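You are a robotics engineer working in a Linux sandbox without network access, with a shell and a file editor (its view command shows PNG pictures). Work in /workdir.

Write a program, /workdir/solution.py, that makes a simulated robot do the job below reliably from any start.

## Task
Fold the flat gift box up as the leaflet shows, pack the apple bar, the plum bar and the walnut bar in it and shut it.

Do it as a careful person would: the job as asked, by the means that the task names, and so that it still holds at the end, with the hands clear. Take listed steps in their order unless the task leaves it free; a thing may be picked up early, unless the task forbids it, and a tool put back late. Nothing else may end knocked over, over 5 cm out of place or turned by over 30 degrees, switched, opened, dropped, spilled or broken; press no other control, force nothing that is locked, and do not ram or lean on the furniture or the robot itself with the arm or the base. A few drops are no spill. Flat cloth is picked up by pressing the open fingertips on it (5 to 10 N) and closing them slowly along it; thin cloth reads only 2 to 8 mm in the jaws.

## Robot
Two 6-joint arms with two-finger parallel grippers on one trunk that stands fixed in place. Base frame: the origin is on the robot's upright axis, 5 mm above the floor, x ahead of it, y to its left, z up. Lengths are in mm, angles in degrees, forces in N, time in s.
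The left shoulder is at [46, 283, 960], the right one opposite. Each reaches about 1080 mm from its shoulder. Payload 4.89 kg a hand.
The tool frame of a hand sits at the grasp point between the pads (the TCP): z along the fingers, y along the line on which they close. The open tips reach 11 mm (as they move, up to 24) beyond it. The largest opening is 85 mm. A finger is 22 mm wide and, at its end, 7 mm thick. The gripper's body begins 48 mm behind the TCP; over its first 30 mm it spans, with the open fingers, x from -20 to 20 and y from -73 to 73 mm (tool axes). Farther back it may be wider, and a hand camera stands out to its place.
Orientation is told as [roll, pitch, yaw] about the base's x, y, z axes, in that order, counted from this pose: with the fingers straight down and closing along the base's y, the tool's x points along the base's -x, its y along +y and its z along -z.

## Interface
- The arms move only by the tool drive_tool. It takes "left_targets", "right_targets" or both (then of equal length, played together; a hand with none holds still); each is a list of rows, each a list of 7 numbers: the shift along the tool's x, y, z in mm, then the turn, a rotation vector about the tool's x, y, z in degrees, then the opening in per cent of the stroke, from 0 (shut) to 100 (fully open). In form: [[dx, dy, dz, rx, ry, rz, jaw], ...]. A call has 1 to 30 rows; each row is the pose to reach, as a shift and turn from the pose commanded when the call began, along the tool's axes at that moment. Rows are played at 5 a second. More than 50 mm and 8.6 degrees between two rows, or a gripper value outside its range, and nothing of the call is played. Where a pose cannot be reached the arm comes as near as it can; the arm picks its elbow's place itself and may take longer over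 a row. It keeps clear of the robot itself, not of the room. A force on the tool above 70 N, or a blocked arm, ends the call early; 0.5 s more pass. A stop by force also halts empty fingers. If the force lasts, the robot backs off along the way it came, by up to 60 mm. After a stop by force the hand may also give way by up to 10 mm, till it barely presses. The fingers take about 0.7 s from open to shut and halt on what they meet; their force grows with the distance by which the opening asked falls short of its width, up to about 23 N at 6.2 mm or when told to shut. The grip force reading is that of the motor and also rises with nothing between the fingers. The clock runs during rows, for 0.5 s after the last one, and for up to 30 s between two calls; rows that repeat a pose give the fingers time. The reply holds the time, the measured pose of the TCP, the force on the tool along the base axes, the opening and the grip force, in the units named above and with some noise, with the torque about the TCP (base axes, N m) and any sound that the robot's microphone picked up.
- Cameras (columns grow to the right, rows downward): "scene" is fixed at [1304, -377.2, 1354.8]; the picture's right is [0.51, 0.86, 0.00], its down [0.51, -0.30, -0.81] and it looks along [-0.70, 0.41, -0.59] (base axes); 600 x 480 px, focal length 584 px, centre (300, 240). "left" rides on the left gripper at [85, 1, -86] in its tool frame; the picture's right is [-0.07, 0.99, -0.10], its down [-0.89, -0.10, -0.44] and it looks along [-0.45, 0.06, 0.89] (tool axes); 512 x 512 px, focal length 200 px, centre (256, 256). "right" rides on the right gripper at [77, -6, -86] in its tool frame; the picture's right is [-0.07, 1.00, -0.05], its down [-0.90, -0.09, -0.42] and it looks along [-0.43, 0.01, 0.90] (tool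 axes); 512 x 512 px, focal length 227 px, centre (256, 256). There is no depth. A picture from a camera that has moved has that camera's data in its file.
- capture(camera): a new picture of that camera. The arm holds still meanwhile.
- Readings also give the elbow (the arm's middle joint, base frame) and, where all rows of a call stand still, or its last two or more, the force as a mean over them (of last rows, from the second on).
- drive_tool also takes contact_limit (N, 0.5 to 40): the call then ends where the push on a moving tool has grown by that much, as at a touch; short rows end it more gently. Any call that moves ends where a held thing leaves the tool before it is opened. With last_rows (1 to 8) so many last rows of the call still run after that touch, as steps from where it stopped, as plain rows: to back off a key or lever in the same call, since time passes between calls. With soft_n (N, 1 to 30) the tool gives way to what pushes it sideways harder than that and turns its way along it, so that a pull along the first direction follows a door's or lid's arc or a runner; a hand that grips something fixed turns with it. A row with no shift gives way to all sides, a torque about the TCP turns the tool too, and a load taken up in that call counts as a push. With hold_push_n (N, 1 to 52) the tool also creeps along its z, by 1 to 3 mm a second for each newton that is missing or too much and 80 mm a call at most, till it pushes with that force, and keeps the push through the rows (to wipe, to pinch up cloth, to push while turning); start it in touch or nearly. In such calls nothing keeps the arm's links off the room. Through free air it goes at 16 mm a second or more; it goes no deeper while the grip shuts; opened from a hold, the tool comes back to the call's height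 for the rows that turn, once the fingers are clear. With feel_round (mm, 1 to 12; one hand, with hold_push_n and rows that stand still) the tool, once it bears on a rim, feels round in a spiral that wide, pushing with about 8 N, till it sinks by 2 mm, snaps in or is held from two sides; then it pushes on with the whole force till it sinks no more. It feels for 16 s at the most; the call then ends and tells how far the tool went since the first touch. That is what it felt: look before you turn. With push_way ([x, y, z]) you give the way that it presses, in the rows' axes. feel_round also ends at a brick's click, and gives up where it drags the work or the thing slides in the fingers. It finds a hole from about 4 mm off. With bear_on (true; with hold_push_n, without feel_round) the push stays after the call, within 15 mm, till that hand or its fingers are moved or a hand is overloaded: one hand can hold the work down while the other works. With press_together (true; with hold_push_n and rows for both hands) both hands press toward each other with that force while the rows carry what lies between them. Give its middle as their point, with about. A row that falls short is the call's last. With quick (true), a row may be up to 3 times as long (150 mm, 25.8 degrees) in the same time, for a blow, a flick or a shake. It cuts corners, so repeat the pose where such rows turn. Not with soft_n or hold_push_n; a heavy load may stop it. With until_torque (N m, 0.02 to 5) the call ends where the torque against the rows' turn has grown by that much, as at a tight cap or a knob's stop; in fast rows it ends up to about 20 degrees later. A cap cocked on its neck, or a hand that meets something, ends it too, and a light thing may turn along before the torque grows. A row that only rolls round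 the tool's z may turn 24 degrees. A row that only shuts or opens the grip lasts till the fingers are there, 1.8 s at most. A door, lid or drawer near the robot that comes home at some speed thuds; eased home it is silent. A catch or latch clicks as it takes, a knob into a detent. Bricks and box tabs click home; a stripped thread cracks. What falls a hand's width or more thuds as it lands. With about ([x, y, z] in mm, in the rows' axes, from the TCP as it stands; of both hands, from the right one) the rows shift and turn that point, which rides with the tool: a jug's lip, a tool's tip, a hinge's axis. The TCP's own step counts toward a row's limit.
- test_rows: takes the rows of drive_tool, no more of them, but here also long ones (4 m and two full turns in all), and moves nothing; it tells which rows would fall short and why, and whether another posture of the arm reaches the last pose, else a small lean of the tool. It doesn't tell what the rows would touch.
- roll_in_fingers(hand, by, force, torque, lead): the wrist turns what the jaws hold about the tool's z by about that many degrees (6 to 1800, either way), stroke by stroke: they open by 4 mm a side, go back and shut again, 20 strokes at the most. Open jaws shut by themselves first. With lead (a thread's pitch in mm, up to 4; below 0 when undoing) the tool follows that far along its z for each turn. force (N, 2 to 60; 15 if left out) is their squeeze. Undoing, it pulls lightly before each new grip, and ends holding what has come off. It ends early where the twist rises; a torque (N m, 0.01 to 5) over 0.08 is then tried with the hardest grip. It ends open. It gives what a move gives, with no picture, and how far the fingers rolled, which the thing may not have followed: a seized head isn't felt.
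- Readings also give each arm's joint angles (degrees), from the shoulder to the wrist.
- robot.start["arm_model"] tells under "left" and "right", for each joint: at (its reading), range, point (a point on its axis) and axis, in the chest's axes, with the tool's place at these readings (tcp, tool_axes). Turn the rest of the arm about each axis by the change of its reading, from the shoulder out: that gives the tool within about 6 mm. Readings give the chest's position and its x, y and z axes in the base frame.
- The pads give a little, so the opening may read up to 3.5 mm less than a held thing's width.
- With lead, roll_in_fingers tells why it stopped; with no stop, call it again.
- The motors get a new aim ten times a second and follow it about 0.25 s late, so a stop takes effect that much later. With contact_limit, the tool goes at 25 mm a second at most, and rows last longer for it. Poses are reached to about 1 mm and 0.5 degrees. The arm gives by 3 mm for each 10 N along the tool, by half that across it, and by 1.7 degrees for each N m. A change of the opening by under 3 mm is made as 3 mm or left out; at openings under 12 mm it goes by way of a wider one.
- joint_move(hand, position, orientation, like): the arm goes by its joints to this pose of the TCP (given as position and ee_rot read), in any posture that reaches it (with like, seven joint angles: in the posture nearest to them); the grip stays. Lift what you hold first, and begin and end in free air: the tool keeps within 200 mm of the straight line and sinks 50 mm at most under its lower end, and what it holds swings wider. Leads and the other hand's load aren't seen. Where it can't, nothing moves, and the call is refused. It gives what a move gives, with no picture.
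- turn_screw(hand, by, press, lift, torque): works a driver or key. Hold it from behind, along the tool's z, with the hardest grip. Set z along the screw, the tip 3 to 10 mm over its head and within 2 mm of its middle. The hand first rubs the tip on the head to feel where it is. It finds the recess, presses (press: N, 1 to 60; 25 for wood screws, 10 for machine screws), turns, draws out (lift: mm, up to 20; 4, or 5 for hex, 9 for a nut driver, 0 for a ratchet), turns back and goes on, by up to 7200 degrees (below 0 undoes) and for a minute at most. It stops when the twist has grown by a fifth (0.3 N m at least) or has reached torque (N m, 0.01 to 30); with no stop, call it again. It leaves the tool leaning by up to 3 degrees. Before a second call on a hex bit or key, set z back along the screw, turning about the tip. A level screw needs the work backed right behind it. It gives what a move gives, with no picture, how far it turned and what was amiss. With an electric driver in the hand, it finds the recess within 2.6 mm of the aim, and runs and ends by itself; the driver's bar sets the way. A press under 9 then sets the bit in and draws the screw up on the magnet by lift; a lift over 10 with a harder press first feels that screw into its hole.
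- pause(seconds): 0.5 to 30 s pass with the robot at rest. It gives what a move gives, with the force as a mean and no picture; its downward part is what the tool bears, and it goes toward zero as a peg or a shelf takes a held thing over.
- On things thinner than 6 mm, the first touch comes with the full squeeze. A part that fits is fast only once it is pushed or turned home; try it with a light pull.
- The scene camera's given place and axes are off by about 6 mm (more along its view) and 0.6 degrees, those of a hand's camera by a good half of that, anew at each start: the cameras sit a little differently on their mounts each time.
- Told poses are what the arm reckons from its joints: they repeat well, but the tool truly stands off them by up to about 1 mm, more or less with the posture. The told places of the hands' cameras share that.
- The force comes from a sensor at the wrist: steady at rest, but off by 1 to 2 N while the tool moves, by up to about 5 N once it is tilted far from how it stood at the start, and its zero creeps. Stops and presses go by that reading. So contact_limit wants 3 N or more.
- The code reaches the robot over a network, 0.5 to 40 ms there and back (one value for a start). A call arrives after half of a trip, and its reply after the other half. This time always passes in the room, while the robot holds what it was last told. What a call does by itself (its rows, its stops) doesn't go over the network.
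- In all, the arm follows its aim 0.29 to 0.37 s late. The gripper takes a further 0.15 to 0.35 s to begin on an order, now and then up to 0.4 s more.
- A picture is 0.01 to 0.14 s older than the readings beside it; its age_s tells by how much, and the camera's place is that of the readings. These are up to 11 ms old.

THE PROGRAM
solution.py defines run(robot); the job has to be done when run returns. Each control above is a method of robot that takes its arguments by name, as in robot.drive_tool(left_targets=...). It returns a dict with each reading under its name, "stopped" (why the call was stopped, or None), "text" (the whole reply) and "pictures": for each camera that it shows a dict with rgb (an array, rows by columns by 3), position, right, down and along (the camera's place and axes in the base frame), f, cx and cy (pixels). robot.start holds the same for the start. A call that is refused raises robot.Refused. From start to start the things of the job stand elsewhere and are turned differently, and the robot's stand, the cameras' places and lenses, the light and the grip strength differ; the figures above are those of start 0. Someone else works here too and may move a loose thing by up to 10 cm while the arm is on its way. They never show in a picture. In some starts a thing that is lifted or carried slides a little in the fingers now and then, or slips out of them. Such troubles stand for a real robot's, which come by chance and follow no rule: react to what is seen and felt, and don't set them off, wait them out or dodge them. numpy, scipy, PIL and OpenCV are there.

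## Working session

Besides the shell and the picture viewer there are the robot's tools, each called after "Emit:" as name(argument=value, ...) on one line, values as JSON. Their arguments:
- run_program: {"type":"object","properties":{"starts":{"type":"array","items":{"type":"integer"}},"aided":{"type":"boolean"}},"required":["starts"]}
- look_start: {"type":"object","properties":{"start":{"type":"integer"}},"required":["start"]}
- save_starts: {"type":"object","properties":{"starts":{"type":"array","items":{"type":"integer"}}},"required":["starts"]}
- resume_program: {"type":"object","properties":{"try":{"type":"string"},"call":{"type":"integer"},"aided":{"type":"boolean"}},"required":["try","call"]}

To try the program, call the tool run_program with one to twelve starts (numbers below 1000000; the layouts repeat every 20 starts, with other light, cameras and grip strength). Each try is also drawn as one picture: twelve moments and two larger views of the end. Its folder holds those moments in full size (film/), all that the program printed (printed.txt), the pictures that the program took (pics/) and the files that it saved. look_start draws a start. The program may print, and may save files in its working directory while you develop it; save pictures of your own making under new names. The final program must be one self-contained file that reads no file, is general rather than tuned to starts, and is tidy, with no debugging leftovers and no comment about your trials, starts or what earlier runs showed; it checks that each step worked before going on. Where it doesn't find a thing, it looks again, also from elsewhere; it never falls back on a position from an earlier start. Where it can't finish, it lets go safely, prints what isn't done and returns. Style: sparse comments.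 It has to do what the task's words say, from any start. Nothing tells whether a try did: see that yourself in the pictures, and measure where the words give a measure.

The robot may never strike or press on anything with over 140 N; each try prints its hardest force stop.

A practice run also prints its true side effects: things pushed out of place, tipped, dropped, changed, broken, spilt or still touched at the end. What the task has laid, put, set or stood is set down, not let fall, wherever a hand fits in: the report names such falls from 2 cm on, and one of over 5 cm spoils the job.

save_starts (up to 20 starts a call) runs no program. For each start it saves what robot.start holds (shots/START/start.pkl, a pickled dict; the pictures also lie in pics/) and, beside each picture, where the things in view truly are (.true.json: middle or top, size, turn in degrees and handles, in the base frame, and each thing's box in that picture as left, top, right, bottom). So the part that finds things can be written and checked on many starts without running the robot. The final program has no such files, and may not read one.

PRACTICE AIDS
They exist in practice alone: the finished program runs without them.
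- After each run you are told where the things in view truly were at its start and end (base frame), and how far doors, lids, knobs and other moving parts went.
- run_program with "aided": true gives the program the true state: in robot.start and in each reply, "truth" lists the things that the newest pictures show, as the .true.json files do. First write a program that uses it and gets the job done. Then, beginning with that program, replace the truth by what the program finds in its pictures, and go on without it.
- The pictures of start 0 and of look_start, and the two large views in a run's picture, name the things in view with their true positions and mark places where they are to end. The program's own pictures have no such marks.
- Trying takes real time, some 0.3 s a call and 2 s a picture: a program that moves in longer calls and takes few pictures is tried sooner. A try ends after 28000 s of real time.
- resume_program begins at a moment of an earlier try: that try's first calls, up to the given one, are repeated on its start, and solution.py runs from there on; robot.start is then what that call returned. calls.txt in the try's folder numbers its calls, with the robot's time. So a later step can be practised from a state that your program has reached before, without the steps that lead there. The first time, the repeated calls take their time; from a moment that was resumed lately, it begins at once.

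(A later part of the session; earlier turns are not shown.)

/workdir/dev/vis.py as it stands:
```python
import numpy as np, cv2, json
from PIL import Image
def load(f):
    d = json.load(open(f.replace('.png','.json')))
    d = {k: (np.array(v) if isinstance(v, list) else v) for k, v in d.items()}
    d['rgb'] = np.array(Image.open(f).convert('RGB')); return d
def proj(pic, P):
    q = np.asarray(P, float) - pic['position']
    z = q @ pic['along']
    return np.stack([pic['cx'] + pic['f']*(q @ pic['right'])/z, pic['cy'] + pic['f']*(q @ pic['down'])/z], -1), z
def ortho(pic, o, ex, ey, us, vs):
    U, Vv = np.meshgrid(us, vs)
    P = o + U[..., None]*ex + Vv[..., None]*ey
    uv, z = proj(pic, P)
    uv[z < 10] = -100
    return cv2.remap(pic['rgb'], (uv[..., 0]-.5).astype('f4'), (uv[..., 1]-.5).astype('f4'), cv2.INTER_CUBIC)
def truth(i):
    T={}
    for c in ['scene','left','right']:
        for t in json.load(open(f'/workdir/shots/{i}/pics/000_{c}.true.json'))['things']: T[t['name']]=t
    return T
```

```bash
cd /workdir/dev && cat c_vision.py d_reach.py e_motion.py
```

```text
# ---------------------------------------------------------------- vision

WARM, GREEN, LIGHT = range(3)
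BAR_LENGTH, BAR_WIDTH, BAR_HEIGHT = 101.0, 34.5, 17.0
BAR_HUES = {"apple": (32, 95), "plum": (-135, -70), "walnut": (-18, 22)}
Bar = namedtuple("Bar", "frame length width whole")


def is_card(warm, green, *_):
    return (np.abs(warm) < 0.16) & (np.abs(green) < 0.12)


def is_table(warm, green, light, table):
    return (np.abs(warm / table[WARM] - 1.05) < 0.25) & (np.abs(green - table[GREEN]) < 0.1) & (light < table[LIGHT] + 0.25)


def is_paper(warm, green, light, table):
    return (np.abs(warm / table[WARM] - 0.5) < 0.3) & (np.abs(green) < 0.13) & (light > table[LIGHT] / 3)


def is_pale(warm, green, light, table):
    return (warm < table[WARM] / 3) & (light > table[LIGHT] + 0.3)


class View:
    """A picture as warmth, greenness and lightness, with the camera that took it."""

    def __init__(self, camera, picture, error):
        self.camera = camera
        red, green, blue = np.moveaxis(np.log(cv2.GaussianBlur(np.float32(picture["rgb"]), (0, 0), 0.7) + 8), 2, 0)
        self.tones = np.dstack([red - blue, green - (red + blue) / 2, (red + green + blue) / 3])
        self.focal, self.middle = picture["f"], vec(picture["cx"], picture["cy"])
        self.told = vec(*picture["position"]), np.column_stack([picture[k] for k in ("right", "down", "along")])
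        self.correct(error)

    def correct(self, error):
        eye, axes = self.told
        self.eye = eye + axes @ error[:3]
        self.axes = axes @ Rotation.from_rotvec(error[3:], degrees=True).as_matrix()

    def project(self, points):
        p = (points - self.eye) @ self.axes
        return np.where(p[..., 2:] > 20, self.middle + self.focal * p[..., :2] / np.maximum(p[..., 2:], 20), -1e4)

    def rays(self, pixels):
        return (pixels - self.middle) / self.focal @ self.axes[:, :2].T + self.axes[:, 2]

    def sample(self, pixels):
        """Tones at these pixels; NaN outside the picture."""
        grid = np.float32(pixels - 0.5).reshape(len(pixels), -1, 2)
        tones = cv2.remap(self.tones, grid, None, cv2.INTER_LINEAR, borderValue=(np.nan,) * 3)
        return tones.reshape(*pixels.shape[:-1], 3)

    def at(self, points):
        return self.sample(self.project(points))


class Grid:
    """A level square of cells, rows along x and columns along y."""

    def __init__(self, middle, half, step):
        self.corner, self.step = vec(*middle) - (half, half, 0), step
        self.points = self.corner + np.moveaxis(np.mgrid[0:2 * half + 0.1:step, 0:2 * half + 0.1:step, 0:1], 0, -1)[:, :, 0]

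    def cells(self, points):
        return np.clip(np.rint((points - self.corner)[..., :2] / self.step), 0, len(self.points) - 1).astype(np.int32)

    def read(self, image, points):
        cells = self.cells(points)
        return image[cells[..., 0], cells[..., 1]]

    def cover(self, polygons):
        mask = np.zeros(self.points.shape[:2], np.uint8)
        for polygon in polygons:
            cv2.fillConvexPoly(mask, cv2.convexHull(self.cells(polygon)[:, ::-1].copy()), 1)
        return mask > 0

    def depth(self, mask):
        """Distance from the mask's border, positive inside."""
        inside, outside = (cv2.distanceTransform(np.uint8(m), cv2.DIST_L2, 5) for m in (mask, ~mask))
        return np.clip(inside - outside, -250, 250) * self.step

    def match(self, images, half, stencils, yaws):
        """The frame at which stencils(grid, frame) gather the most of the images, and how much."""
        patch, best = Grid((0, 0, 0), half, self.step), (None, -np.inf)
        for yaw in yaws:
            scores = sum(cv2.filter2D(np.float32(image), -1, np.float32(stencil), borderType=cv2.BORDER_CONSTANT)
                         for image, stencil in zip(images, stencils(patch, Frame((0, 0, 0), yaw))))
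            if scores.max() > best[1]:
                best = Frame(self.points.reshape(-1, 3)[scores.argmax()], yaw), scores.max()
        return best


def rectangle(x0, x1, y0, y1, z=0.0):
    return np.array([(x0, y0, z), (x1, y0, z), (x1, y1, z), (x0, y1, z)])


def contrast(inside, outside):
    return inside / inside.sum() - outside / outside.sum()


def blend(layers):
    """Mean of the layers where they are known, else zero."""
    layers = np.array(layers, float)
    return np.nansum(layers, 0) / np.maximum(np.isfinite(layers).sum(0), 1)


def outline_marks(view, box, slabs, reach):
    """Points on the box's silhouette, their outward normals in the picture, and where the picture has the edge."""
    points, ahead = [], []
    for slab in slabs.values():
        flat, ways = along_outline(slab.outline, 7)
        for w in (0, CARD) if slab.sure else ():
            points.append(on_slab(slab, flat, w))
            ahead.append(on_slab(slab, flat + ways, w))
    points, ahead = np.vstack(points), np.vstack(ahead)
    pixels = view.project(box.world(points))
    normals = (view.project(box.world(ahead)) - pixels)[:, ::-1] * (1, -1)
    normals /= np.linalg.norm(normals, axis=1, keepdims=True) + 1e-9
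    probes = pixels[:, None] + normals[:, None] * vec(-6, -3, -0.15, 0.15, 3, 6)[:, None]
    card = strikes(slabs, box.local(view.eye), view.rays(probes) @ box.axes)
    sense = card[:, :3].sum(1) - card[:, 3:].sum(1)
    keep = np.abs(sense) == 3
    points, pixels, normals = points[keep], pixels[keep], (normals * sense[:, None] / 3)[keep]
    if not keep.any():
        return points, normals, pixels

    steps = np.arange(-40, 40.1, 0.5)
    tones = view.sample(pixels[:, None] + normals[:, None] * steps[:, None])
    kernel = np.float32([[0, 0, 1, 1, 1, 1, 0.6] + [0] * 8]) / 4.6
    inner, outer = cv2.filter2D(tones, -1, kernel), cv2.filter2D(tones, -1, kernel[:, ::-1].copy())
    bright = np.nanpercentile(np.r_[inner[:, len(steps) // 2, LIGHT], 0], 80)
    lit = (inner[..., LIGHT] > bright - 0.6) & (outer[..., LIGHT] > bright - 0.7)
    span = np.maximum(reach * view.focal / np.linalg.norm(box.world(points) - view.eye, axis=1), 2.5)[:, None]
    drop = np.where(lit & (np.abs(steps) <= span), (inner - outer)[..., WARM], 0)
    peak = (drop * (1 - 0.25 * np.abs(steps) / span)).argmax(1)
    height = drop[np.arange(len(drop)), peak, None]
    weight = np.maximum(drop - 0.6 * height, 0) * (np.abs(steps - steps[peak, None]) < 3) + 1e-12
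    offset = np.where(height[:, 0] > 0.14, weight @ steps / weight.sum(1), np.nan)
    seen = lit[:, len(steps) // 2]
    return points[seen], normals[seen], (pixels + normals * offset[:, None])[seen]


def misses(view, box, marks):
    points, normals, edges = marks
    return ((view.project(box.world(points)) - edges) * normals).sum(1)


class Eyes:
    def __init__(self, robot):
        self.robot = robot
        self.errors = {camera: np.zeros(6) for camera in ("scene", "left", "right")}
        self.card, self.table = {}, {}

    def view(self, camera, picture=None):
        picture = picture or self.robot.capture(camera=camera)["pictures"][camera]
        return View(camera, picture, self.errors[camera])

    def search(self, views, slabs, near, half, swing):
        """The box's rough place near a frame on the table, from its outline against the cooler table."""
        grid, layers = Grid(near.origin, half, 5), []
        for view in views:
            tones = view.at(grid.points)
            warm = np.where(tones[..., LIGHT] > np.percentile(view.tones[..., LIGHT], 75) - 0.6, tones[..., WARM], np.nan)
            warm -= np.nanpercentile(np.r_[warm.ravel(), 0], 15)
            layers.append(np.interp(warm, [0, 0.35, 0.65, 0.9], [-1, 1, 1, -1]))

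        def stencils(patch, frame):
            inside = patch.cover(frame.world(on_slab(s, s.outline)) for s in slabs.values())
            return [contrast(inside, ~inside & (patch.depth(inside) > -22))]

        return grid.match([blend(layers)], 380, stencils, near.yaw + np.arange(-swing, swing, 3))[0]

    def fit(self, views, box, slabs, reaches, height_doubt=0.01, calibrate=False):
        """Lay the box's silhouette on the pictures' edges; if asked, also find how the cameras sit."""
        cameras = sorted({v.camera for v in views}) if calibrate else []
        doubts = np.concatenate([(30, 30, height_doubt, 10)] + [
            vec(3, 3, 4, 0.35, 0.35, 0.35) * (2 if c == "scene" else 1) for c in cameras])
        state = np.concatenate([np.zeros(4)] + [self.errors[c] for c in cameras])

        def apply(x):
            self.errors.update(zip(cameras, x[4:].reshape(-1, 6).copy()))
            for view in views:
                view.correct(self.errors[view.camera])
            return Frame(box.origin + x[:3], box.yaw + x[3])

        def residuals(x, marks, scale):
            frame = apply(x)
            miss = np.nan_to_num(np.concatenate([misses(v, frame, m) for v, m in zip(views, marks)]))
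            return np.r_[np.sign(miss) * np.sqrt(np.log1p((miss / scale) ** 2)), x / doubts]

        for reach in reaches:
            frame = apply(state)
            marks = [outline_marks(v, frame, slabs, reach) for v in views]
            state = least_squares(residuals, state, x_scale=doubts, args=(marks, max(1, reach / 4)), max_nfev=15).x
        return apply(state)

    def agreement(self, views, box, slabs):
        """The share of the silhouette that the pictures bear out, in the direction where it is least."""
        shares = np.zeros((2, 2))
        for view in views:
            marks = outline_marks(view, box, slabs, 4)
            miss = np.nan_to_num(misses(view, box, marks), nan=99)
            pixels = view.project(box.world(marks[0]))
            for share, way in zip(shares, (X, Y)):
                slope = np.abs(((view.project(box.world(marks[0] + way)) - pixels) * marks[1]).sum(1))
                share += slope @ (np.abs(miss) < 2), slope.sum()
        return (shares[:, 0] / (shares[:, 1] + 2)).min()

    def learn_tones(self, views, box):
        """Note the tones of the flat card and of the table in each camera: colours are judged against them."""
        grid = Grid(box.origin, 400, 5)
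        depth = grid.depth(grid.cover(box.world(on_slab(s, s.outline)) for s in folded({}).values()))
        for camera in {v.camera for v in views}:
            card, table = (np.vstack([v.at(grid.points[where]) for v in views if v.camera == camera])
                           for where in (depth > 8, (depth < -10) & (depth > -70)))
            card, table = (tones[np.isfinite(tones[:, WARM])] for tones in (card, table))
            if len(card) > 400:
                card = np.median(card[card[:, WARM] > np.percentile(card[:, WARM], 80) - 0.1], 0)
                table = table[(table[:, LIGHT] > card[LIGHT] - 0.75) & (table[:, WARM] < card[WARM] - 0.2)]
                if len(table) > 100:
                    table = table[table[:, WARM] < np.percentile(table[:, WARM], 15) + 0.08]
                    self.card[camera], self.table[camera] = card, np.median(table, 0) - card

    def share(self, views, points, test):
        """In what share of the views that see each point its tones, less the card's, pass the test."""
        votes = [np.full(points.shape[:-1], np.nan)]
        for view in views:
            if view.camera in self.card:
                tones = np.moveaxis(view.at(points) - self.card[view.camera], -1, 0)
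                votes.append(np.where(tones[LIGHT] > -0.8, test(*tones, self.table[view.camera]), np.nan))
        return blend(votes)

    def bare_table(self, views, box):
        """The corners of what the views show of the table round the box."""
        grid = Grid(box.origin, 700, 5)
        bare = grid.depth(self.share(views, grid.points, is_table) > 0.6) > 8
        _, parts = cv2.connectedComponents(np.uint8(bare), connectivity=4)
        near = parts[grid.cover([box.world(rectangle(-170, 170, -220, 370))]) & bare]
        points = np.vstack([grid.points[np.isin(parts, np.flatnonzero(np.bincount(near) > 30))], box.origin])
        return points[cv2.convexHull(np.float32(points[:, :2]), returnPoints=False).ravel()]

    def find_leaflet(self, views, box):
        """The middle of the leaflet's foot, y toward its back; None if there is none."""
        grid = Grid(box.origin, 700, 5)
        paper = self.share(views, grid.points, is_paper)

        def stencils(patch, frame):
            def strip(half, y0, y1):
                return patch.cover([frame.world(rectangle(-half, half, y0, y1))])

            foot = strip(LEAFLET_HALF, 3, 20)
            return [2 * contrast(foot, strip(LEAFLET_HALF, -25, -3))
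                    + contrast(foot & ~strip(LEAFLET_HALF - 50, 0, 25), strip(LEAFLET_HALF + 50, 3, 20) & ~foot)]

        leaflet, score = grid.match([paper - self.share(views, grid.points, is_table)], 270, stencils, range(0, 360, 2))
        return leaflet if score > 2.5 else None

    def bar_maps(self, views, name, box, slabs, grid):
        """Where the views show a bar's colour, where a label or glare, and where the table or the box."""
        def tinted(warm, green, light, table):
            tint = warm - table[WARM] / 2 + 1j * (green + 0.02)
            return (np.abs(tint) > 0.13) & (np.digitize(np.angle(tint, deg=True), BAR_HUES[name]) == 1)

        def shadow(view, slab):
            rays = box.world(on_slab(slab, slab.outline)) - view.eye
            return view.eye + rays * (grid.corner[2] - view.eye[2]) / rays[:, 2:]

        coloured, pale, ground, seen = maps = np.zeros((4, *grid.points.shape[:2]))
        for view in views:
            on_box = grid.depth(grid.cover(shadow(view, slab) for slab in slabs.values())) > -7
            card = self.share([view], grid.points, lambda warm, green, *_: (warm < 0.2) & (np.abs(green) < 0.12)) * on_box
            coloured += self.share([view], grid.points, tinted) * (1 - card)
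            pale += self.share([view], grid.points, is_pale)
            ground += np.maximum(self.share([view], grid.points, is_table), card)
            seen += self.share([view], grid.points, lambda *_: True)
        return maps[:3] / np.maximum(seen, 1)

    def find_bar(self, views, name, box, slabs, middle, half, allowed):
        """The bar of this name within so many mm of a point on the table, or None."""
        def stencils(patch, frame):
            along, across, _ = np.moveaxis(np.abs(frame.local(patch.points)), -1, 0)
            body, label = (along < BAR_LENGTH / 2 - 2) & (across < BAR_WIDTH / 2 - 2), (along < 20) & (across < 9)
            around = (along < 75) & (across < 42) & ((along > 62) | (across > 28))
            return contrast(body & (along > 28), around) - label / label.sum() / 2, contrast(around, body) / 2

        grid = Grid(middle + UP * BAR_HEIGHT, half, 3)
        coloured, _, ground = self.bar_maps(views, name, box, slabs, grid)
        frame, score = grid.match([coloured * allowed(grid.points), ground], 90, stencils, range(0, 180, 6))
        if score < 0.7:
            return None
        grid = Grid(frame.origin, 80, 1)
        coloured, pale, _ = self.bar_maps(views, name, box, slabs, grid)
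        mask = (coloured + pale > 0.45) & allowed(grid.points) & grid.cover([frame.world(rectangle(-66, 66, -27, 27))])
        count, parts = cv2.connectedComponents(cv2.morphologyEx(np.uint8(mask), cv2.MORPH_OPEN, np.ones((5, 5), np.uint8)))
        mask = np.isin(parts, [i for i in range(1, count) if coloured[parts == i].sum() > 100])
        if not mask.any():
            return None
        centre, sides, yaw = cv2.minAreaRect(np.float32(grid.points[mask][:, :2]))
        if abs(max(sides) - BAR_LENGTH) > 16 or abs(min(sides) - BAR_WIDTH) > 10:
            return Bar(Frame((*frame.origin[:2], middle[2]), frame.yaw), BAR_LENGTH, BAR_WIDTH, False)
        return Bar(Frame((*centre, middle[2]), yaw + 90 * (sides[0] < sides[1])), max(sides), min(sides), True)


# ---------------------------------------------------------------- reach

BASES = {"left": vec(60, 420, 960), "right": vec(60, -420, 960)}
UPPER_ARM, FOREARM, WRIST_SIDE, WRIST_LINK, TOOL_LENGTH = 425.0, 392.0, 134.0, 100.0, 242.0
HAND_BALLS = np.array([(0, 0, 8, 15), (0, 20, -30, 22), (0, -20, -30, 22), (0, 45, -62, 24), (0, -45, -62, 24),
                       (0, 0, -95, 42), (-20, 0, -130, 42), (0, 0, -170, 45), (0, 0, -215, 45), (78, 0, -100, 26)], float)
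LEAFLET_HALF, LEAFLET_SLOPE = 210.0, vec(0, 153, 265)
Posture = namedtuple("Posture", "spare roll balls radii")


def posture(hand, pos, rot):
    """Reach to spare (mm), wrist roll and covering balls of an arm at any array of tool poses."""
    def dot(a, b):
        return (a * b).sum(-1)

    side, base = (1 if hand == "left" else -1), BASES[hand]
    fingers = rot[..., 2]
    centre = pos - TOOL_LENGTH * fingers - base
    radius = np.maximum(np.hypot(centre[..., 0], centre[..., 1]), WRIST_SIDE)
    pan = np.arctan2(centre[..., 1], centre[..., 0]) + side * np.arcsin(WRIST_SIDE / radius)
    ahead = np.stack([np.cos(pan), np.sin(pan), 0 * pan], -1)
    left = np.cross(UP, ahead)
    link = np.cross(fingers, left)
    link /= np.linalg.norm(link, axis=-1, keepdims=True)
    knee = centre - WRIST_LINK * link
    out, up = dot(knee, ahead), knee[..., 2]
    span = np.hypot(out, up)
    rise = np.arctan2(up, out) + np.arccos(np.clip(
        (UPPER_ARM ** 2 + span ** 2 - FOREARM ** 2) / (2 * UPPER_ARM * span), -1, 1))
    elbow = UPPER_ARM * (ahead * np.cos(rise)[..., None] + UP * np.sin(rise)[..., None])
    wrist, inward = knee + side * 127 * left, -side * 138 * left
    links = [(inward, inward + elbow, 70, 9), (inward + elbow, elbow, 74, 4), (elbow, wrist, 64, 10),
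             (wrist + side * 20 * left, wrist, 64, 1), (wrist, knee, 57, 4), (knee, centre, 57, 3),
             (centre, centre - 20 * fingers, 57, 2)]
    balls = [base + a + t * (b - a) for a, b, _, count in links for t in np.linspace(0, 1, count)]
    balls += [pos + rot @ ball[:3] for ball in HAND_BALLS]
    radii = np.r_[[r for _, _, r, count in links for _ in range(count)], HAND_BALLS[:, 3]]
    roll = np.degrees(np.arctan2(dot(rot[..., 1], link), -dot(rot[..., 0], link)))
    trunk = base[0] + np.minimum(knee[..., 0], centre[..., 0]) - 130
    spare = np.minimum.reduce([UPPER_ARM + FOREARM - span, out - np.interp(up, [20, 130], [148, 95]), trunk,
                               4 * (175 - np.abs(roll))])
    return Posture(spare, roll, np.stack(balls, -2), radii)


def leaflet_gap(leaflet, points):
    if leaflet is None:
        return np.full(points.shape[:-1], np.inf)
    p = leaflet.local(points)
    height = np.clip(p @ LEAFLET_SLOPE / (LEAFLET_SLOPE @ LEAFLET_SLOPE), 0, 1)
    nearest = np.clip(p[..., :1], -LEAFLET_HALF, LEAFLET_HALF) * X + height[..., None] * LEAFLET_SLOPE
    return np.linalg.norm(p - nearest, axis=-1)


def arms_gap(one, other):
    return np.min([(np.linalg.norm(one.balls - other.balls[..., [i], :], axis=-1) - one.radii).min(-1) - radius
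                   for i, radius in enumerate(other.radii)], 0)


def lack(value, wanted):
    return np.maximum(wanted - value, 0) ** 2


def stacked(poses):
    return np.array([p.pos for p in poses]), np.array([p.rot for p in poses])


def bar_gap(bar, points):
    beyond = np.abs(bar.frame.local(points)) - (bar.length / 2, bar.width / 2, BAR_HEIGHT)
    return np.linalg.norm(np.maximum(beyond, 0), axis=-1) + np.minimum(beyond.max(-1), 0)


def finger_points(pose):
    """Points on the outside of the fingertips and knuckles."""
    levels = [(11, 0, 0), (11, 13, 6), (18, 31, 43)]
    points = [(x * half, y * (pose.gap / 2 + out), tip_reach(pose.gap) - up)
              for half, out, up in levels for x in (-1, 0, 1) for y in (-1, 1)]
    return pose.pos + np.array(points) @ pose.rot.T


# ---------------------------------------------------------------- motion

class Arms:
    def __init__(self, robot):
        self.robot, self.reply = robot, robot.start
        self.aim = {h: self.measured(h) for h in ("left", "right")}
        self.heard = ""

    def measured(self, hand):
        rot = Rotation.from_euler("xyz", self.reply[hand + "_ee_rot"], degrees=True).as_matrix()
        return Pose(vec(*self.reply[hand + "_position"]), rot @ np.diag([-1.0, 1.0, -1.0]),
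                    float(np.clip(self.reply[hand + "_finger_gap"], 0, FULL_GAP)))

    def force(self, hand):
        return vec(*self.reply[hand + "_wrist_force"])

    def tip(self, hand):
        now = self.measured(hand)
        return now.pos + now.rot[:, 2] * tip_reach(now.gap)

    def wait(self, seconds):
        self.reply = self.robot.pause(seconds=seconds)
        self.heard += self.reply["text"]

    def rows(self, paths, step):
        rows = {h: [] for h in paths}
        last = {h: self.aim[h] for h in paths}
        for i in range(max(map(len, paths.values()))):
            goal = {h: path[min(i, len(path) - 1)] for h, path in paths.items()}
            count = max(max(np.linalg.norm(goal[h].pos - last[h].pos) / step,
                            np.degrees(Rotation.from_matrix(last[h].rot.T @ goal[h].rot).magnitude()) / 8.3) for h in paths)
            count = max(1, int(np.ceil(count - 1e-6)))
            for h in paths:
                rows[h] += [between(last[h], goal[h], (k + 1) / count) for k in range(count)]
            last = goal
        return rows

    def play(self, chunk, options):
        targets = {}
        for h, poses in chunk.items():
            start, self.aim[h] = self.aim[h], poses[-1]
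            targets[h + "_targets"] = [
                [*map(float, (p.pos - start.pos) @ start.rot),
                 *map(float, Rotation.from_matrix(start.rot.T @ p.rot).as_rotvec(degrees=True)),
                 float(np.clip(100 * p.gap / FULL_GAP, 0, 100))] for p in poses]
        self.reply = self.robot.drive_tool(**targets, **options)
        self.heard += self.reply["text"]
        if self.reply["stopped"] or "short by" in self.reply["text"]:
            for h in self.aim if self.reply["stopped"] else chunk:
                self.aim[h] = self.measured(h)._replace(gap=self.aim[h].gap)
            return False
        return True

    def drive(self, paths, step=40.0, carrying=False, **options):
        """Move the hands through lists of poses. False if the move was cut short."""
        rows, before = self.rows(paths, step), dict(self.aim)
        for _ in range(40):
            done, count = 30, max(map(len, rows.values()))
            if not self.play({h: r[:30] for h, r in rows.items()}, options):
                short = re.search(r"\(row (\d+):.*?short by ([\d.]+) mm", self.reply["text"])
                # Card that springs away from empty fingers stops both arms like a lost load.
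                lost = re.search(r"row (\d+).*left the tool", self.reply["text"])
                if lost and not carrying:
                    done, rows = int(lost[1]) - 1, {h: rows.get(h, [before[h]] * count) for h in before}
                elif short and float(short[2]) < 25 and not self.reply["stopped"]:
                    done = int(short[1])
                else:
                    return False
            if done >= count:
                return True
            rows = self.rows({h: r[done:] for h, r in rows.items()}, 45)
        return False

    def go(self, hand, *poses, step=40.0):
        if not self.drive({hand: list(poses)}, step):
            raise Failed(f"the {hand} hand was held up")

    def shift(self, hand, by, step=40.0):
        self.go(hand, moved(self.aim[hand], by), step=step)

    def grip(self, hand, gap):
        self.go(hand, *[self.aim[hand]._replace(gap=gap)] * 2)

    def press(self, hand, way, force, most, free=None):
        """Creep along `way`, at most so many mm, until pushing with about `force`. Gives the push."""
        free = self.force(hand) if free is None else free
        gone, push = 0.0, (free - self.force(hand)) @ way
        while push < 0.8 * force and gone < most:
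            stride = min(max(0.8, 0.36 * (force - push)), most - gone + 0.01)
            self.shift(hand, way * stride, step=3.0)
            gone += stride
            push = (free - self.force(hand)) @ way
        return push
```

```bash
cd /workdir/dev && cat f_poses.py g_bench.py z_dbg.py mock.py sub.py
```

```text
# ---------------------------------------------------------------- hand poses, in the box frame

BOX = Frame((0, 0, 0), 0)


class Crease:
    """A crease whose panel is worked with the side of the shut fingers; x points out over the flat panel."""

    def __init__(self, foot, yaw, length, camera, tilt=0.0):
        self.frame, self.length, self.camera, self.tilt = Frame(foot, yaw), length, camera, tilt

    def finger(self, out, up, tilt=0.0):
        """The fingertips' edge that faces the crease at (out, up) from its foot."""
        return self.frame.pose((out, 0, up), lean(X, tilt), self.camera, 0.0, self.camera * (-11, -7, 0))

    def beside(self, up=0.0):
        return self.finger(self.length + 4, up)

    def prying(self, angle, slack, force):
        """The aim that keeps up the push on the edge, given how far the arm gave way at the table."""
        return self.finger((self.length + slack[0]) * cos(angle) - 3 * sin(angle),
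                           (self.length - 0.27 * force) * sin(angle) + slack[2] + 2 * cos(angle))

    def scooping(self, angle):
        return self.finger((self.length - 5) * cos(angle), max(2, self.length * sin(angle) - 11))

    def holding(self, angle, lag=11.0):
        """The panel held at this angle, the fingertips `lag` short of its edge."""
        tilt = np.interp(angle, [70, 140], [0, self.tilt])
        edge = self.length * vec(cos(angle), sin(angle)) + CARD / 2 * vec(sin(angle), 1 - cos(angle))
        back = min(tilt, 90 - angle)
        return self.finger(*(edge - lag * vec(sin(back), cos(back))), tilt)


class Hand:
    """s is the sign of u on this hand's side of the box, far the sign of v away from the robot."""

    def __init__(self, name, box):
        self.name, self.far = name, 1 if box.axes[0, 1] > 0 else -1
        self.s = self.far if name == "right" else -self.far
        self.out = X * self.s

    def at(self, u, v, w, gap=0.0, tilt=0.0):
        return BOX.pose((self.s * u, v, w), lean(self.out, tilt), self.out, gap)

    def watching(self, v=0.0):
        return self.at(135, v, 95)

    def holding(self, u, v, w, gap=45.0):
        return BOX.pose((self.s * u, v, w), lean(self.out, 25), self.out, gap, (11, 0, 0))

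    def side(self, v=0.0):
        return Crease((self.s * SIDE_U, v, 0), 90 - 90 * self.s, WALL, X, 20)

    def inner(self, u=0.0):
        return Crease((self.s * u, -END_V - WALL, 0), -90, INNER_LENGTH, X * self.far)

    def wing(self):
        return Crease((self.s * WING_U, 230, 0), 90 - 90 * self.s, RIM, X)

    def flap(self):
        return Crease((self.s * 20, FLAP_V, 0), 90, RIM, -X * self.far)

    def at_ear(self, end, angle, w=26.0):
        along, normal = vec(-self.s * sin(angle), end * cos(angle), 0), vec(self.s * cos(angle), end * sin(angle), 0)
        clear = CARD / 2 + 11 * abs(normal[0]) + 9 * abs(normal[1])
        crease = vec(self.s * (SIDE_U + 0.105 * w), end * EAR_V, w)
        return BOX.pose(crease + along * 42 + normal * clear, lean(self.out, 6), self.out)

    def at_front(self, out, up, gap=0.0, tilt=0.0, u=24.0):
        """The outer pad's lower edge at (out, up) from the front crease."""
        return BOX.pose((self.s * u, -END_V - out, up + 1), lean(-Y, tilt) - self.out * 0.2, self.out,
                        gap, (0, self.s * gap / 2, 0))

    def on_rim(self, w):
        return BOX.pose((self.s * 45, -EAR_V, w), lean(self.out * 0.4 - Y, 35), self.out)

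    def off_rim(self):
        return [between(moved(self.on_rim(80), self.out * 40), self.at(135, -EAR_V, 85), t) for t in (0, 0.5, 1)]

    def round_flap(self, angle, w, gap, slack=0.0):
        """Astride the standing flap while the lid and back wall are lifted by this angle."""
        hinge, spin = vec(0, END_V, CARD / 2), turn(X, angle)
        return BOX.pose(hinge + spin @ (vec(self.s * 35, FLAP_V + slack, w) - hinge), spin @ -UP, self.out, gap)

    def behind_lid(self, angle):
        return Crease((self.s * 25, END_V, 0), 90, WALL + LID_LENGTH, -X * self.far).holding(angle, 20)

    def behind_back(self, out, up):
        return Crease((self.s * 25, END_V + CARD / 2, 0), 90, WALL, -X * self.far).finger(out, up)

    def over_wing(self, ajar, u, spread=1.0):
        """One finger on the lid that stands so far ajar, the other beside its wing, u from the middle."""
        gap, skew = 50 * spread, 27 * spread
        along, normal = vec(0, -cos(ajar), sin(ajar)), vec(0, sin(ajar), cos(ajar))
        across = self.out * cos(skew) - normal * sin(skew)
        corner = vec(self.s * u, END_V, CARD / 2 + WALL) + along * 132 + normal * (CARD / 2 - gap * sin(skew))
        way = self.s * self.far
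        return BOX.pose(corner, across * across[2] - UP, np.cross(across, UP) * way, gap, (11 * self.far, -way * gap / 2, 0))

    def over_flap(self, ajar, beyond):
        """One finger on the lid, the other before its flap, so far beyond the flap's crease."""
        gap, skew = 52, 25
        along, normal = vec(0, -cos(ajar), sin(ajar)), vec(0, sin(ajar), cos(ajar))
        corner = (vec(self.s * 30, END_V, CARD / 2 + WALL) + along * (LID_LENGTH + beyond)
                  + normal * (CARD / 2 - gap * sin(skew)))
        return BOX.pose(corner, lean(-Y, skew - ajar) - self.out * 0.15, self.out, gap, (11, self.s * gap / 2, 0))


def tray_pairs(lead, aid):
    """The far-flung poses of the work on the tray, as the two hands take them together."""
    def alone(hand):
        return [hand.side().beside(), *[hand.at_ear(end, angle) for end in (1, -1) for angle in (-42, 20)]]

    front = [lead.inner().beside(), lead.inner().beside(70), lead.at_front(124, 4), lead.at_front(75, 88, 50, 28),
             lead.at_front(85, 80, 70, 42), lead.at_front(45, 32, 70, 42)]
    return ([(pose, aid.holding(25, 0, 0)) for pose in alone(lead)] + [(lead.holding(25, 0, 0), pose) for pose in alone(aid)]
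            + [(pose, aid.holding(35, 36, 0)) for pose in front] + [(lead.at_front(1, 19), aid.holding(58, -EAR_V, WALL))])


def lid_pairs(lead, aid):
    rear = [lead.flap().beside(75), lead.round_flap(55, 18, 0), lead.behind_lid(8), lead.behind_lid(90)]
    return [(lead.holding(25, 200, 0), aid.wing().beside()), (lead.holding(25, 200, 0), aid.wing().holding(90)),
            (lead.wing().beside(), aid.holding(25, 200, 0)), (lead.flap().beside(), aid.holding(25, 200, 0)),
            *[(pose, aid.on_rim(w)) for pose, w in zip(rear, (80, WALL, WALL, WALL))],
            *[(lead.over_wing(58, 105), pose) for pose in aid.off_rim()], (lead.watching(), aid.watching()),
            (lead.over_wing(58, 105), aid.over_wing(68, 160)), (lead.over_wing(18, 92), aid.over_wing(18, 92)),
            (lead.over_wing(18, 92), aid.over_flap(18, 25)), (lead.behind_back(0, 30), aid.over_flap(18, -6)),
            (lead.behind_back(0, 30), aid.over_flap(0, 25))]


# ---------------------------------------------------------------- the workplace

TABLE_GUESS = Frame((650, -50, 740), 0)
DOWNWARD = np.diag([-1.0, 1.0, -1.0])
LOOKOUTS = [((620, 120), (600, -240)), ((760, 200), (760, -120)), ((450, 60), (450, -300))]
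PARKS = {"left": (430, 400), "right": (430, -480)}
HIGH = 1090.0


def apart(one, other):
    return np.linalg.norm(one.origin - other.origin) + 2 * abs(wrap(one.yaw - other.yaw))


class Bench:
    """Knows where things are, and takes the hands there."""

    def __init__(self, robot):
        self.arms, self.eyes = Arms(robot), Eyes(robot)
        self.views = [self.eyes.view(*item) for item in robot.start["pictures"].items()]
        self.box, self.folds, self.bars, self.table_corners = TABLE_GUESS, {}, {}, []
        self.leaflet = self.table = self.hands = None

    def other(self, hand):
        return self.hands[hand is self.hands[0]]

    def strain(self, name, pos, rot, room=30):
        """How near poses come to the end of the reach or to the leaflet; 0 is comfortable."""
        arm = posture(name, pos, rot)
        gaps = (leaflet_gap(self.leaflet, arm.balls) - arm.radii).min(-1)
        return (lack(arm.spare, 35) + 20 * lack(arm.spare, 8) + lack(gaps, room) + 20 * lack(gaps, room / 2)).sum(-1)

    def crowding(self, poses, but=None):
        """How near the fingers come to the bars on the table."""
        points = np.vstack([finger_points(p) for p in poses])
        return sum(20 * lack(bar_gap(bar, points).min(), 6) for name, bar in self.bars.items() if name != but)

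    def route(self, name, goal, over):
        """A way to a pose with the fingertips at least so high, clear of the leaflet and the wrist's stop."""
        idle = next(posture(h, *aim[:2]) for h, aim in self.arms.aim.items() if h != name)
        routes, lowest = [], self.box.origin[2] + over + tip_reach(0)
        for level in sweep(lowest, HIGH, 65):
            ends = [moved(p, UP * max(0, level - p.pos[2])) for p in (self.arms.aim[name], goal)]
            for twist in (0, 360, -360):
                path = [between(*ends, t, twist) for t in np.linspace(0, 1, 25)]
                arm = posture(name, *stacked(path))
                cost = (self.strain(name, *stacked(path), 55) + lack(arms_gap(arm, idle), 15).sum() + 5 * (level - lowest)
                        + 2 * abs(twist) + 1e7 * (np.abs(np.diff(arm.roll)).max() > 180))
                routes.append((cost, [ends[0], *(path[::4] if twist else ends), goal]))
        return min(routes, key=lambda r: r[0])[1]

    def fly(self, name, goal, over=80):
        self.arms.go(name, *self.route(name, goal, over))

    def travel(self, hand, goal, over=80):
        self.fly(hand.name, self.box.place(goal), over)

    def go(self, hand, *poses, step=40.0):
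        self.arms.go(hand.name, *map(self.box.place, poses), step=step)

    def attempt(self, hand, *poses, step=40.0):
        return self.arms.drive({hand.name: [self.box.place(p) for p in poses]}, step)

    def go_both(self, poses_of, step=20.0):
        if not self.arms.drive({h.name: [self.box.place(p) for p in poses_of(h)] for h in self.hands}, step):
            raise Failed("the hands were held up")

    def park(self, name):
        goal = Pose(vec(*PARKS[name], HIGH), DOWNWARD, 0.0)
        if np.linalg.norm(self.arms.aim[name].pos - goal.pos) > 20:
            self.fly(name, goal, 150)

    def look(self, *cameras):
        self.views = [self.eyes.view(c) for c in cameras or ("left", "right", "scene")]
        return self.views

    def look_around(self):
        """Yields the newest pictures, and then new ones from other places."""
        yield self.views
        for spots in LOOKOUTS:
            for name in PARKS:
                self.park(name)
            for name, spot in zip(PARKS, spots):
                self.fly(name, Pose(vec(*spot, HIGH), DOWNWARD, FULL_GAP))
            yield self.look()

    def map_table(self):
        """Add the newest pictures to self.table, which tells how far points lie inside the table's edge."""
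        self.table_corners += list(self.eyes.bare_table(self.views, self.box))
        grid = Grid(self.box.origin, 700, 5)
        inside = grid.depth(grid.cover([np.array(self.table_corners)])) + 20
        self.table = lambda points: grid.read(inside, points)

    def find_blank(self):
        flat = folded({})
        for views in self.look_around():
            box = self.eyes.search(views, flat, TABLE_GUESS, 600, 180)
            box = self.eyes.fit(views, box, flat, (25, 12, 5), height_doubt=10, calibrate=True)
            if self.eyes.agreement(views, box, flat) > 0.55:
                self.eyes.learn_tones(views, box)
                self.box, self.hands = box, [Hand(name, box) for name in PARKS]
                self.leaflet = self.eyes.find_leaflet(views, box)
                self.map_table()
                if self.leaflet:
                    return
        if not self.hands:
            raise Failed("the flat box is not to be seen")

    def survey(self):
        """Find the blank, the table's height and how the cameras sit."""
        flat, eyes = folded({}), self.eyes
        for _ in range(3):
            self.find_blank()
            sets = []
            for u, v, w, swing in ((115, 20, 200, 70), (105, 0, 110, 0), (85, -50, 55, 25)):
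                for hand in sorted(self.hands, key=lambda h: h.s * self.box.local(self.arms.aim[h.name].pos)[0]):
                    camera = hand.out * cos(swing) - Y * hand.far * sin(swing)
                    self.travel(hand, BOX.pose((hand.s * u, hand.far * v, w), -UP, camera), 0)
                sets.append(self.look("left", "right"))
            height = self.feel_table()
            sets.append(self.look())
            views = sum(sets, [])
            box = eyes.fit(views, Frame((*self.box.origin[:2], height), self.box.yaw), flat, (12, 6, 3), calibrate=True)
            if min(eyes.agreement(pictures, box, flat) for pictures in sets) > 0.55:
                self.box = box
                eyes.learn_tones(views, box)
                for name in BAR_HUES:
                    self.spot_bar(name, views)
                return
        raise Failed("the flat box could not be measured")

    def feel_table(self):
        hand = min(self.hands, key=lambda h: self.strain(h.name, *stacked([self.box.place(h.at(50, 0, 0))])))
        self.travel(self.other(hand), self.other(hand).watching())
        self.travel(hand, hand.at(50, 0, CARD + 12), 40)
        if self.arms.press(hand.name, -UP, 8, 30) < 4:
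            raise Failed("the table is not where it was seen")
        height = self.arms.tip(hand.name)[2] - CARD
        self.travel(hand, hand.watching())
        return height

    def seek(self, views):
        slabs, eyes = folded(self.folds), self.eyes
        starts = self.box, eyes.search(views, slabs, self.box, 450, 42)
        found = [eyes.fit(views, start, slabs, (25, 12, 5, 3)) for start in starts]
        shares = [eyes.agreement(views, box, slabs) - 0.2 * (apart(box, self.box) > 18) for box in found]
        return found[np.argmax(shares)] if max(shares) > 0.27 else None

    def seek_around(self):
        stands = dict(self.arms.aim)
        for box in filter(None, map(self.seek, self.look_around())):
            for name in PARKS:
                self.park(name)
            for name, pose in stands.items():
                self.fly(name, pose)
            return box
        raise Failed("the box is lost from sight")

    def track(self, *cameras, held=False):
        """Measure the box anew; gives how far it has moved."""
        slabs, before = folded(self.folds), self.box
        box = self.eyes.fit(self.look(*cameras), before, slabs, (9, 4))
        if self.eyes.agreement(self.views, box, slabs) < 0.5:
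            box = self.seek(self.look()) or (before if held else self.seek_around())
        self.box = box
        return apart(box, before)

    def shows(self, panel, otherwise):
        """Whether the newest pictures show a panel, against the table, where it would be with other crease angles."""
        slabs, seen, card = folded(self.folds), 3, 0
        points = face_points(folded({**self.folds, **otherwise})[panel])
        for view in self.views:
            eye = self.box.local(view.eye)
            behind = self.box.world(eye + (points - eye) * eye[2] / (eye[2] - points[:, 2:]))
            telling = ~strikes(slabs, eye, points - eye) & (self.table(behind) > 25)
            seen += self.eyes.share([view], self.box.world(points), lambda *_: True) @ telling
            card += self.eyes.share([view], self.box.world(points), is_card) @ telling
        self.shown = card, seen
        return card > seen / 2

    def spot_bar(self, name, views, middle=None, half=560):
        def allowed(points):
            x, y, _ = np.moveaxis(self.leaflet.local(points), -1, 0) if self.leaflet else -Y
            return (self.table(points) > 15) & ((y < 0) | (np.abs(x) > LEAFLET_HALF + 1.5 * y))

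        middle = self.box.origin if middle is None else middle
        bar = self.eyes.find_bar(views, name, self.box, folded(self.folds), middle, half, allowed)
        if bar:
            self.bars[name] = bar
        return bar

    def best_place(self, pairs_of, shifts, turns, rests):
        """Where the box should lie for some work, and which hand should lead it."""
        self.map_table()
        rim, frames, efforts = rim_points(folded(self.folds), 25), [self.box], [0]
        for shift, angle in product(shifts, turns):
            way = [Frame(self.box.origin + t * shift, self.box.yaw + t * angle) for t in (0.25, 0.5, 0.75, 1)]
            swept = np.array([frame.world(rim) for frame in way])
            if self.table(way[-1].world(rests)).min() > 0 and leaflet_gap(self.leaflet, swept).min() > 25:
                frames.append(way[-1])
                efforts.append(200 + np.linalg.norm(shift) + 2 * abs(angle)
                               + sum(3 * lack(bar_gap(bar, swept).min(-1), 5).sum() for bar in self.bars.values()))
        origins, axes = np.array([f.origin for f in frames]), np.array([f.axes for f in frames])
        costs = vec(efforts, efforts)
        for cost, lead in zip(costs, self.hands):
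            arms, hands = [], (lead, self.other(lead))
            for hand, (pos, rot) in zip(hands, map(stacked, zip(*pairs_of(*hands)))):
                pos, rot = origins[:, None] + pos @ axes.transpose(0, 2, 1), axes[:, None] @ rot
                cost += self.strain(hand.name, pos, rot)
                arms.append(posture(hand.name, pos, rot))
            cost += 5 * lack(arms_gap(*arms), 15).sum(-1)
        lead, place = np.unravel_index(costs.argmin(), costs.shape)
        return frames[place], self.hands[lead]

    def way_to(self, place, pose):
        """A pose carried along with the box on its way to a place."""
        shift, angle = place.origin - self.box.origin, wrap(place.yaw - self.box.yaw)
        return [Frame(self.box.origin + t * shift, self.box.yaw + t * angle).place(pose) for t in np.linspace(0, 1, 9)]

    def easiest(self, poses_of):
        return min(self.hands, key=lambda hand: self.strain(hand.name, *stacked(poses_of(hand))))


# ---- dev only
import pickle, sys
SHORT = {'right side':'RS','left side':'LS','right front ear':'RFE','left front ear':'LFE','right back ear':'RBE','left back ear':'LBE','front wall':'FW','wall top':'WT','inner wall':'IW','back wall':'BW','lid':'LID','lid flap':'FLAP','right lid wing':'RW','left lid wing':'LW'}
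def f1(v): return '('+','.join(f'{x:.1f}' for x in v)+')'
def log(*a):
    with open('log.txt','a') as f: print(*a, file=f)
def true_box(T):
    T = {t['name'].replace('flat gift box','').strip(): t for t in T}
    ref = {'right side':(81.5,0),'left side':(-81.5,0),'front wall':(0,-86.6),'back wall':(0,86.6)}
    A = [(0,0)]+[ref[n] for n in ref if n in T]; Bp = [T['']['centre'][:2]]+[T[n]['pivot'][:2] for n in ref if n in T]
    ys = [T['']['yaw']]
    A, Bp = np.array(A,float), np.array(Bp,float)
    a, b = A-A.mean(0), Bp-Bp.mean(0)
    yaw = T['']['yaw']
    if len(A) > 2: yaw += wrap(np.degrees(np.arctan2((a[:,0]*b[:,1]-a[:,1]*b[:,0]).sum(), (a*b).sum()))-yaw)*.6
    o = Bp.mean(0)-turn(UP,yaw)[:2,:2]@A.mean(0)
    z = (T['']['centre'][2]+sum(T['']['foot_top_z']))/3-1.5
    return Frame((*o,z), yaw)
class Spy:
    def __init__(s, robot, n=0):
        s.r, s.start, s.Refused, s.n = robot, robot.start, robot.Refused, n
        s.job = None; s.seen = {}; s.truth = robot.start.get('truth')
    def __getattr__(s, name):
        def call(**kw):
            r = getattr(s.r, name)(**kw); s.n += 1
            fr = sys._getframe(1)
            while fr.f_back and (type(fr.f_locals.get('self')).__name__ != 'Job' or fr.f_code.co_name in ('go','fly','travel','go_both','attempt','look','<listcomp>')) and fr.f_code.co_name not in ('run','main'): fr = fr.f_back
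            line = f"{s.n} {fr.f_code.co_name}"
            B = s.job.box if s.job and s.job.box else Frame((0,0,0),0)
            if name == 'capture': line += ' cap '+kw['camera']
            if name == 'test_rows':
                log(line, r['text'][:200]); return r
            if 'left_position' in r and name != 'capture':
                line += f" {r['time_s']:.0f}s"
                for h in ('left','right'):
                    if h+'_targets' in kw or name != 'drive_tool':
                        R = Rotation.from_euler('xyz', r[h+'_ee_rot'], degrees=True).as_matrix() @ np.diag([-1.,1,-1])
                        g = r[h+'_finger_gap']
                        line += f" {h[0]}{f1(B.local(vec(*r[h+'_position'])+R[:,2]*tip_reach(g)))} F{f1(vec(*r[h+'_wrist_force'])@B.axes)}" + (f" g{g:.0f}" if g > 1 else '')
            if r.get('truth'):
                s.truth = r['truth']; line += ' |'
                for t in r['truth']:
                    n = t['name'].replace('flat gift box','').strip()
                    if n in ('', 'leaflet') or n.endswith(' bar'):
                        c = B.local(t['centre']); k = 'LEAF' if n == 'leaflet' else n[:1] or 'B'
                        v = vec(*c, wrap(t['yaw']-B.yaw), t['tilt']); txt = f"{k}({c[0]:.0f},{c[1]:.0f},{c[2]:.0f},{v[3]:.0f}d"+(f",tilt{t['tilt']}" if t['tilt'] else '')+')'
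                        if n: v = vec(*t['centre'], t['yaw'], t['tilt']); s.seen.setdefault(k, v)
                    elif 'now' in t: k = SHORT[n]; v = vec(t['now']); txt = f"{k}={t['now']:.0f}"
                    else: continue
                    if np.abs(v-s.seen.get(k, 0)).max() > (.9 if len(v) == 1 else 1.3): s.seen[k] = v; line += ' '+txt
            extra = [l[:160] for l in r['text'].split('\n') if not l.startswith(('left_','right_','time_s','chest','left joints','right joints'))] if name != 'capture' else []
            log(line, *extra)
            return r
        return call

def spy_on(cls, name, fmt):
    f = getattr(cls, name)
    def g(self, *a, **k):
        r = f(self, *a, **k); log('  ', name, fmt(self, r, *a)); return r
    setattr(cls, name, g)
def box_err(j):
    T = j.arms.robot.truth
    if not T or not any(t['name']=='flat gift box' for t in T): return ''
    t = true_box(T); return 'err'+f1([*j.box.local(t.origin), wrap(t.yaw-j.box.yaw)]).replace('.',"'")
def bar_err(j, r, name):
    if not r: return name+' None'
    t = [t for t in j.arms.robot.truth or [] if t['name']==name+' bar']
    return f"{name} {r.length:.0f}x{r.width:.0f} "+(f1([*r.frame.local(t[0]['centre'])[:2], wrap(t[0]['yaw']-r.frame.yaw,180)]) if t else '')
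spy_on(Eyes, 'agreement', lambda s, r, *a: f'{r:.2f}')
spy_on(Bench, 'shows', lambda s, r, *a: f'{a[0]} {s.shown[0]:.0f}/{s.shown[1]:.0f}')
spy_on(Bench, 'track', lambda s, r, *a: f'{r:.1f} '+box_err(s))
spy_on(Bench, 'survey', lambda s, r, *a: box_err(s)+str({k: v.round(1).tolist() for k, v in s.eyes.errors.items()}))
spy_on(Bench, 'spot_bar', lambda s, r, n, *a: bar_err(s, r, n))
spy_on(Bench, 'best_place', lambda s, r, *a: f"{f1(r[0].origin-s.box.origin)} {r[0].yaw-s.box.yaw:.0f} {r[1].name}")
def dump(j):
    F = lambda f: f and (f.origin.tolist(), f.yaw); L = lambda d: {k: v.tolist() for k, v in d.items()}
    return dict(box=F(j.box), leaflet=F(j.leaflet), folds=j.folds, bars={k: (F(b.frame), b.length, b.width, b.whole) for k, b in j.bars.items()}, packed=list(j.packed), corners=np.round(j.table_corners).tolist(), width=j.bar_width,
                errors=L(j.eyes.errors), card=L(j.eyes.card), table=L(j.eyes.table), lead=j.lead and j.lead.name, aim={h: (a.pos.tolist(), a.rot.tolist(), float(a.gap)) for h, a in j.arms.aim.items()})
def restore(j, d):
    A = lambda d: {k: np.array(v) for k, v in d.items()}
    j.box, j.leaflet, j.folds, j.packed, j.bar_width = Frame(*d['box']), Frame(*d['leaflet']), d['folds'], dict.fromkeys(d['packed']), d['width']
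    j.bars = {k: Bar(Frame(*b[0]), *b[1:]) for k, b in d['bars'].items()}
    j.eyes.errors, j.eyes.card, j.eyes.table = A(d['errors']), A(d['card']), A(d['table'])
    j.hands = [Hand(n, j.box) for n in PARKS]; j.lead = j.hands[d['lead'] == 'right']; j.aid = j.other(j.lead)
    j.arms.aim = {h: Pose(np.array(a[0]), np.array(a[1]), a[2]) for h, a in d['aim'].items()}
    j.table_corners = d.get('corners', []); j.look(); j.map_table()
RESUME, LAST = None, 99
def run(robot):
    spy = Spy(robot, RESUME[1] if RESUME else 0)
    if RESUME: robot.start.setdefault('pictures', {})
    job = spy.job = Job(spy)
    if RESUME: restore(job, RESUME[2])
    try:
        for k, (what, step) in enumerate(job.steps()):
            if (RESUME and k < RESUME[0]) or k > LAST: continue
            log('STEP', k, spy.n, what)
            with open('states.txt', 'a') as f: print(repr((k, spy.n, dump(job))), file=f)
            step()
        log('DONE')
    except (Failed, robot.Refused) as e: log('FAILED', e); print('FAILED', e)
    job.stand_clear(); job.look('scene', 'right')
    log('END', ' '.join(f'{k}={v[0]:.0f}' for k, v in spy.seen.items() if len(v) == 1))
import sys, pickle, time; sys.path.insert(0,'/workdir/dev')
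from vis import truth
for f in ('a_core','b_blank','c_vision','d_reach','e_motion','f_poses','g_bench','h_job'): exec(compile(open(f'/workdir/dev/{f}.py').read(),f,'exec'))
cv2.setNumThreads(1)
def one(i):
    T=truth(i); b=T['flat gift box']; z=b['foot_top_z'][0]; L=T['leaflet']; Lf=Frame((*L['centre'][:2],z),L['yaw']).sub((0,-96,0))
    class R: start=pickle.load(open(f'/workdir/shots/{i}/start.pkl','rb')); Refused=KeyError
    j=Job(R); A=j.arms; W={}; tm=[0]; j.find_blank()
    bars={n:Bar(Frame((*T[n+' bar']['centre'][:2],z),T[n+' bar']['yaw']),*T[n+' bar']['size'][:2],True) for n in BAR_HUES}
    def play(chunk,options):
        fr=sys._getframe(1)
        while fr.f_code.co_filename not in('h_job','g_bench') or fr.f_code.co_name in('go','fly','travel','go_both'): fr=fr.f_back
        n=len(next(iter(chunk.values()))); tm[0]+=n*.2+.5
        P={h:posture(h,*stacked(chunk.get(h,[A.aim[h]]*n))) for h in A.aim}
        def note(k,v,lim):
            if v<lim: k=fr.f_code.co_name+':'+k; W[k]=min(W.get(k,1e9),round(float(v)))
        for h in chunk:
            note(h[0]+'R',P[h].spare.min(),8); note(h[0]+'roll',170-np.abs(P[h].roll).max(),0); note(h[0]+'L',(leaflet_gap(Lf,P[h].balls)-P[h].radii).min(),18); A.aim[h]=chunk[h][-1]
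            g=leaflet_gap(Lf,P[h].balls)-P[h].radii
            if len(sys.argv)>1 and g.min()<5: r,k=np.unravel_index(g.argmin(),g.shape); print(i,fr.f_code.co_name,fr.f_lineno,h,'row',r,n,'ball',k,g.min().round(),j.box.local(chunk[h][r].pos).round(),Lf.local(P[h].balls[r,k]).round())
        g=arms_gap(P['left'],P['right'])
        if len(sys.argv)>1 and g.min()<3: print(i,fr.f_code.co_name,fr.f_lineno,'A row',g.argmin(),n,g.min().round(),[(h,j.box.local(c[g.argmin()].pos).round()) for h,c in chunk.items()])
        note('A',arms_gap(P['left'],P['right']).min(),5)
        A.heard+='click click'; return True
    A.reply['stopped']=None; A.play=play; A.wait=lambda s:tm.__setitem__(0,tm[0]+s); A.force=lambda h:np.random.randn(3)*30; A.tip=lambda h:A.aim[h].pos+A.aim[h].rot[:,2]*24
    A.press=lambda h,w,f,*a:(tm.__setitem__(0,tm[0]+2),f)[1]; A.measured=lambda h:A.aim[h]._replace(gap=34)
    j.find_blank=lambda:None; j.look=lambda *a:[]; j.track=lambda *a,**k:0
    E=j.eyes; E.fit=lambda *a,**k:Frame((*b['centre'][:2],z),b['yaw']); E.agreement=lambda *a:1; j.shows=lambda *a:0
    def spot(n,*a):
        j.bars[n]=bars[n]._replace(frame=j.box.sub((0,j.slot(len(j.packed))[1],0))) if sys._getframe(1).f_code.co_name=='pack' else bars[n]
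        return j.bars[n]
    j.spot_bar=spot; G=[]; tk=j.take
    j.take=lambda g,*a:(G.append(f'{g.hand.name[0]}{g.tilt}/{g.point}'),tk(g,*a))[1]
    bp=j.best_place
    def best(*a):
        f,l=bp(*a); G.append('(%.0f %.0f %.0f %s)'%(*(f.origin-j.box.origin)[:2],f.yaw-j.box.yaw,l.name[0])); return f,l
    j.best_place=best
    for _,s in j.steps(): s()
    j.stand_clear()
    e=Lf.local(j.leaflet.origin); G.append('Lerr%.0f,%.0f,%.0f'%(*e[:2],wrap(j.leaflet.yaw-Lf.yaw))+str(L['size']))
    return f'{i} '+' '.join(G)+' '+' '.join(f'{k}={v}' for k,v in W.items())
from multiprocessing import Pool
with Pool(2) as p: print('\n'.join(p.map(one,list(map(int,sys.argv[1:])) or range(20))))
def sub(f,a,b):
    f='/workdir/dev/'+f; s=open(f).read(); assert s.count(a)==1,(f,a,s.count(a)); open(f,'w').write(s.replace(a,b))
def span(f,a,b,new):
    f='/workdir/dev/'+f; s=open(f).read(); i=s.index(a); j=s.index(b,i+1) if b else len(s); open(f,'w').write(s[:i]+new+s[j:])
```

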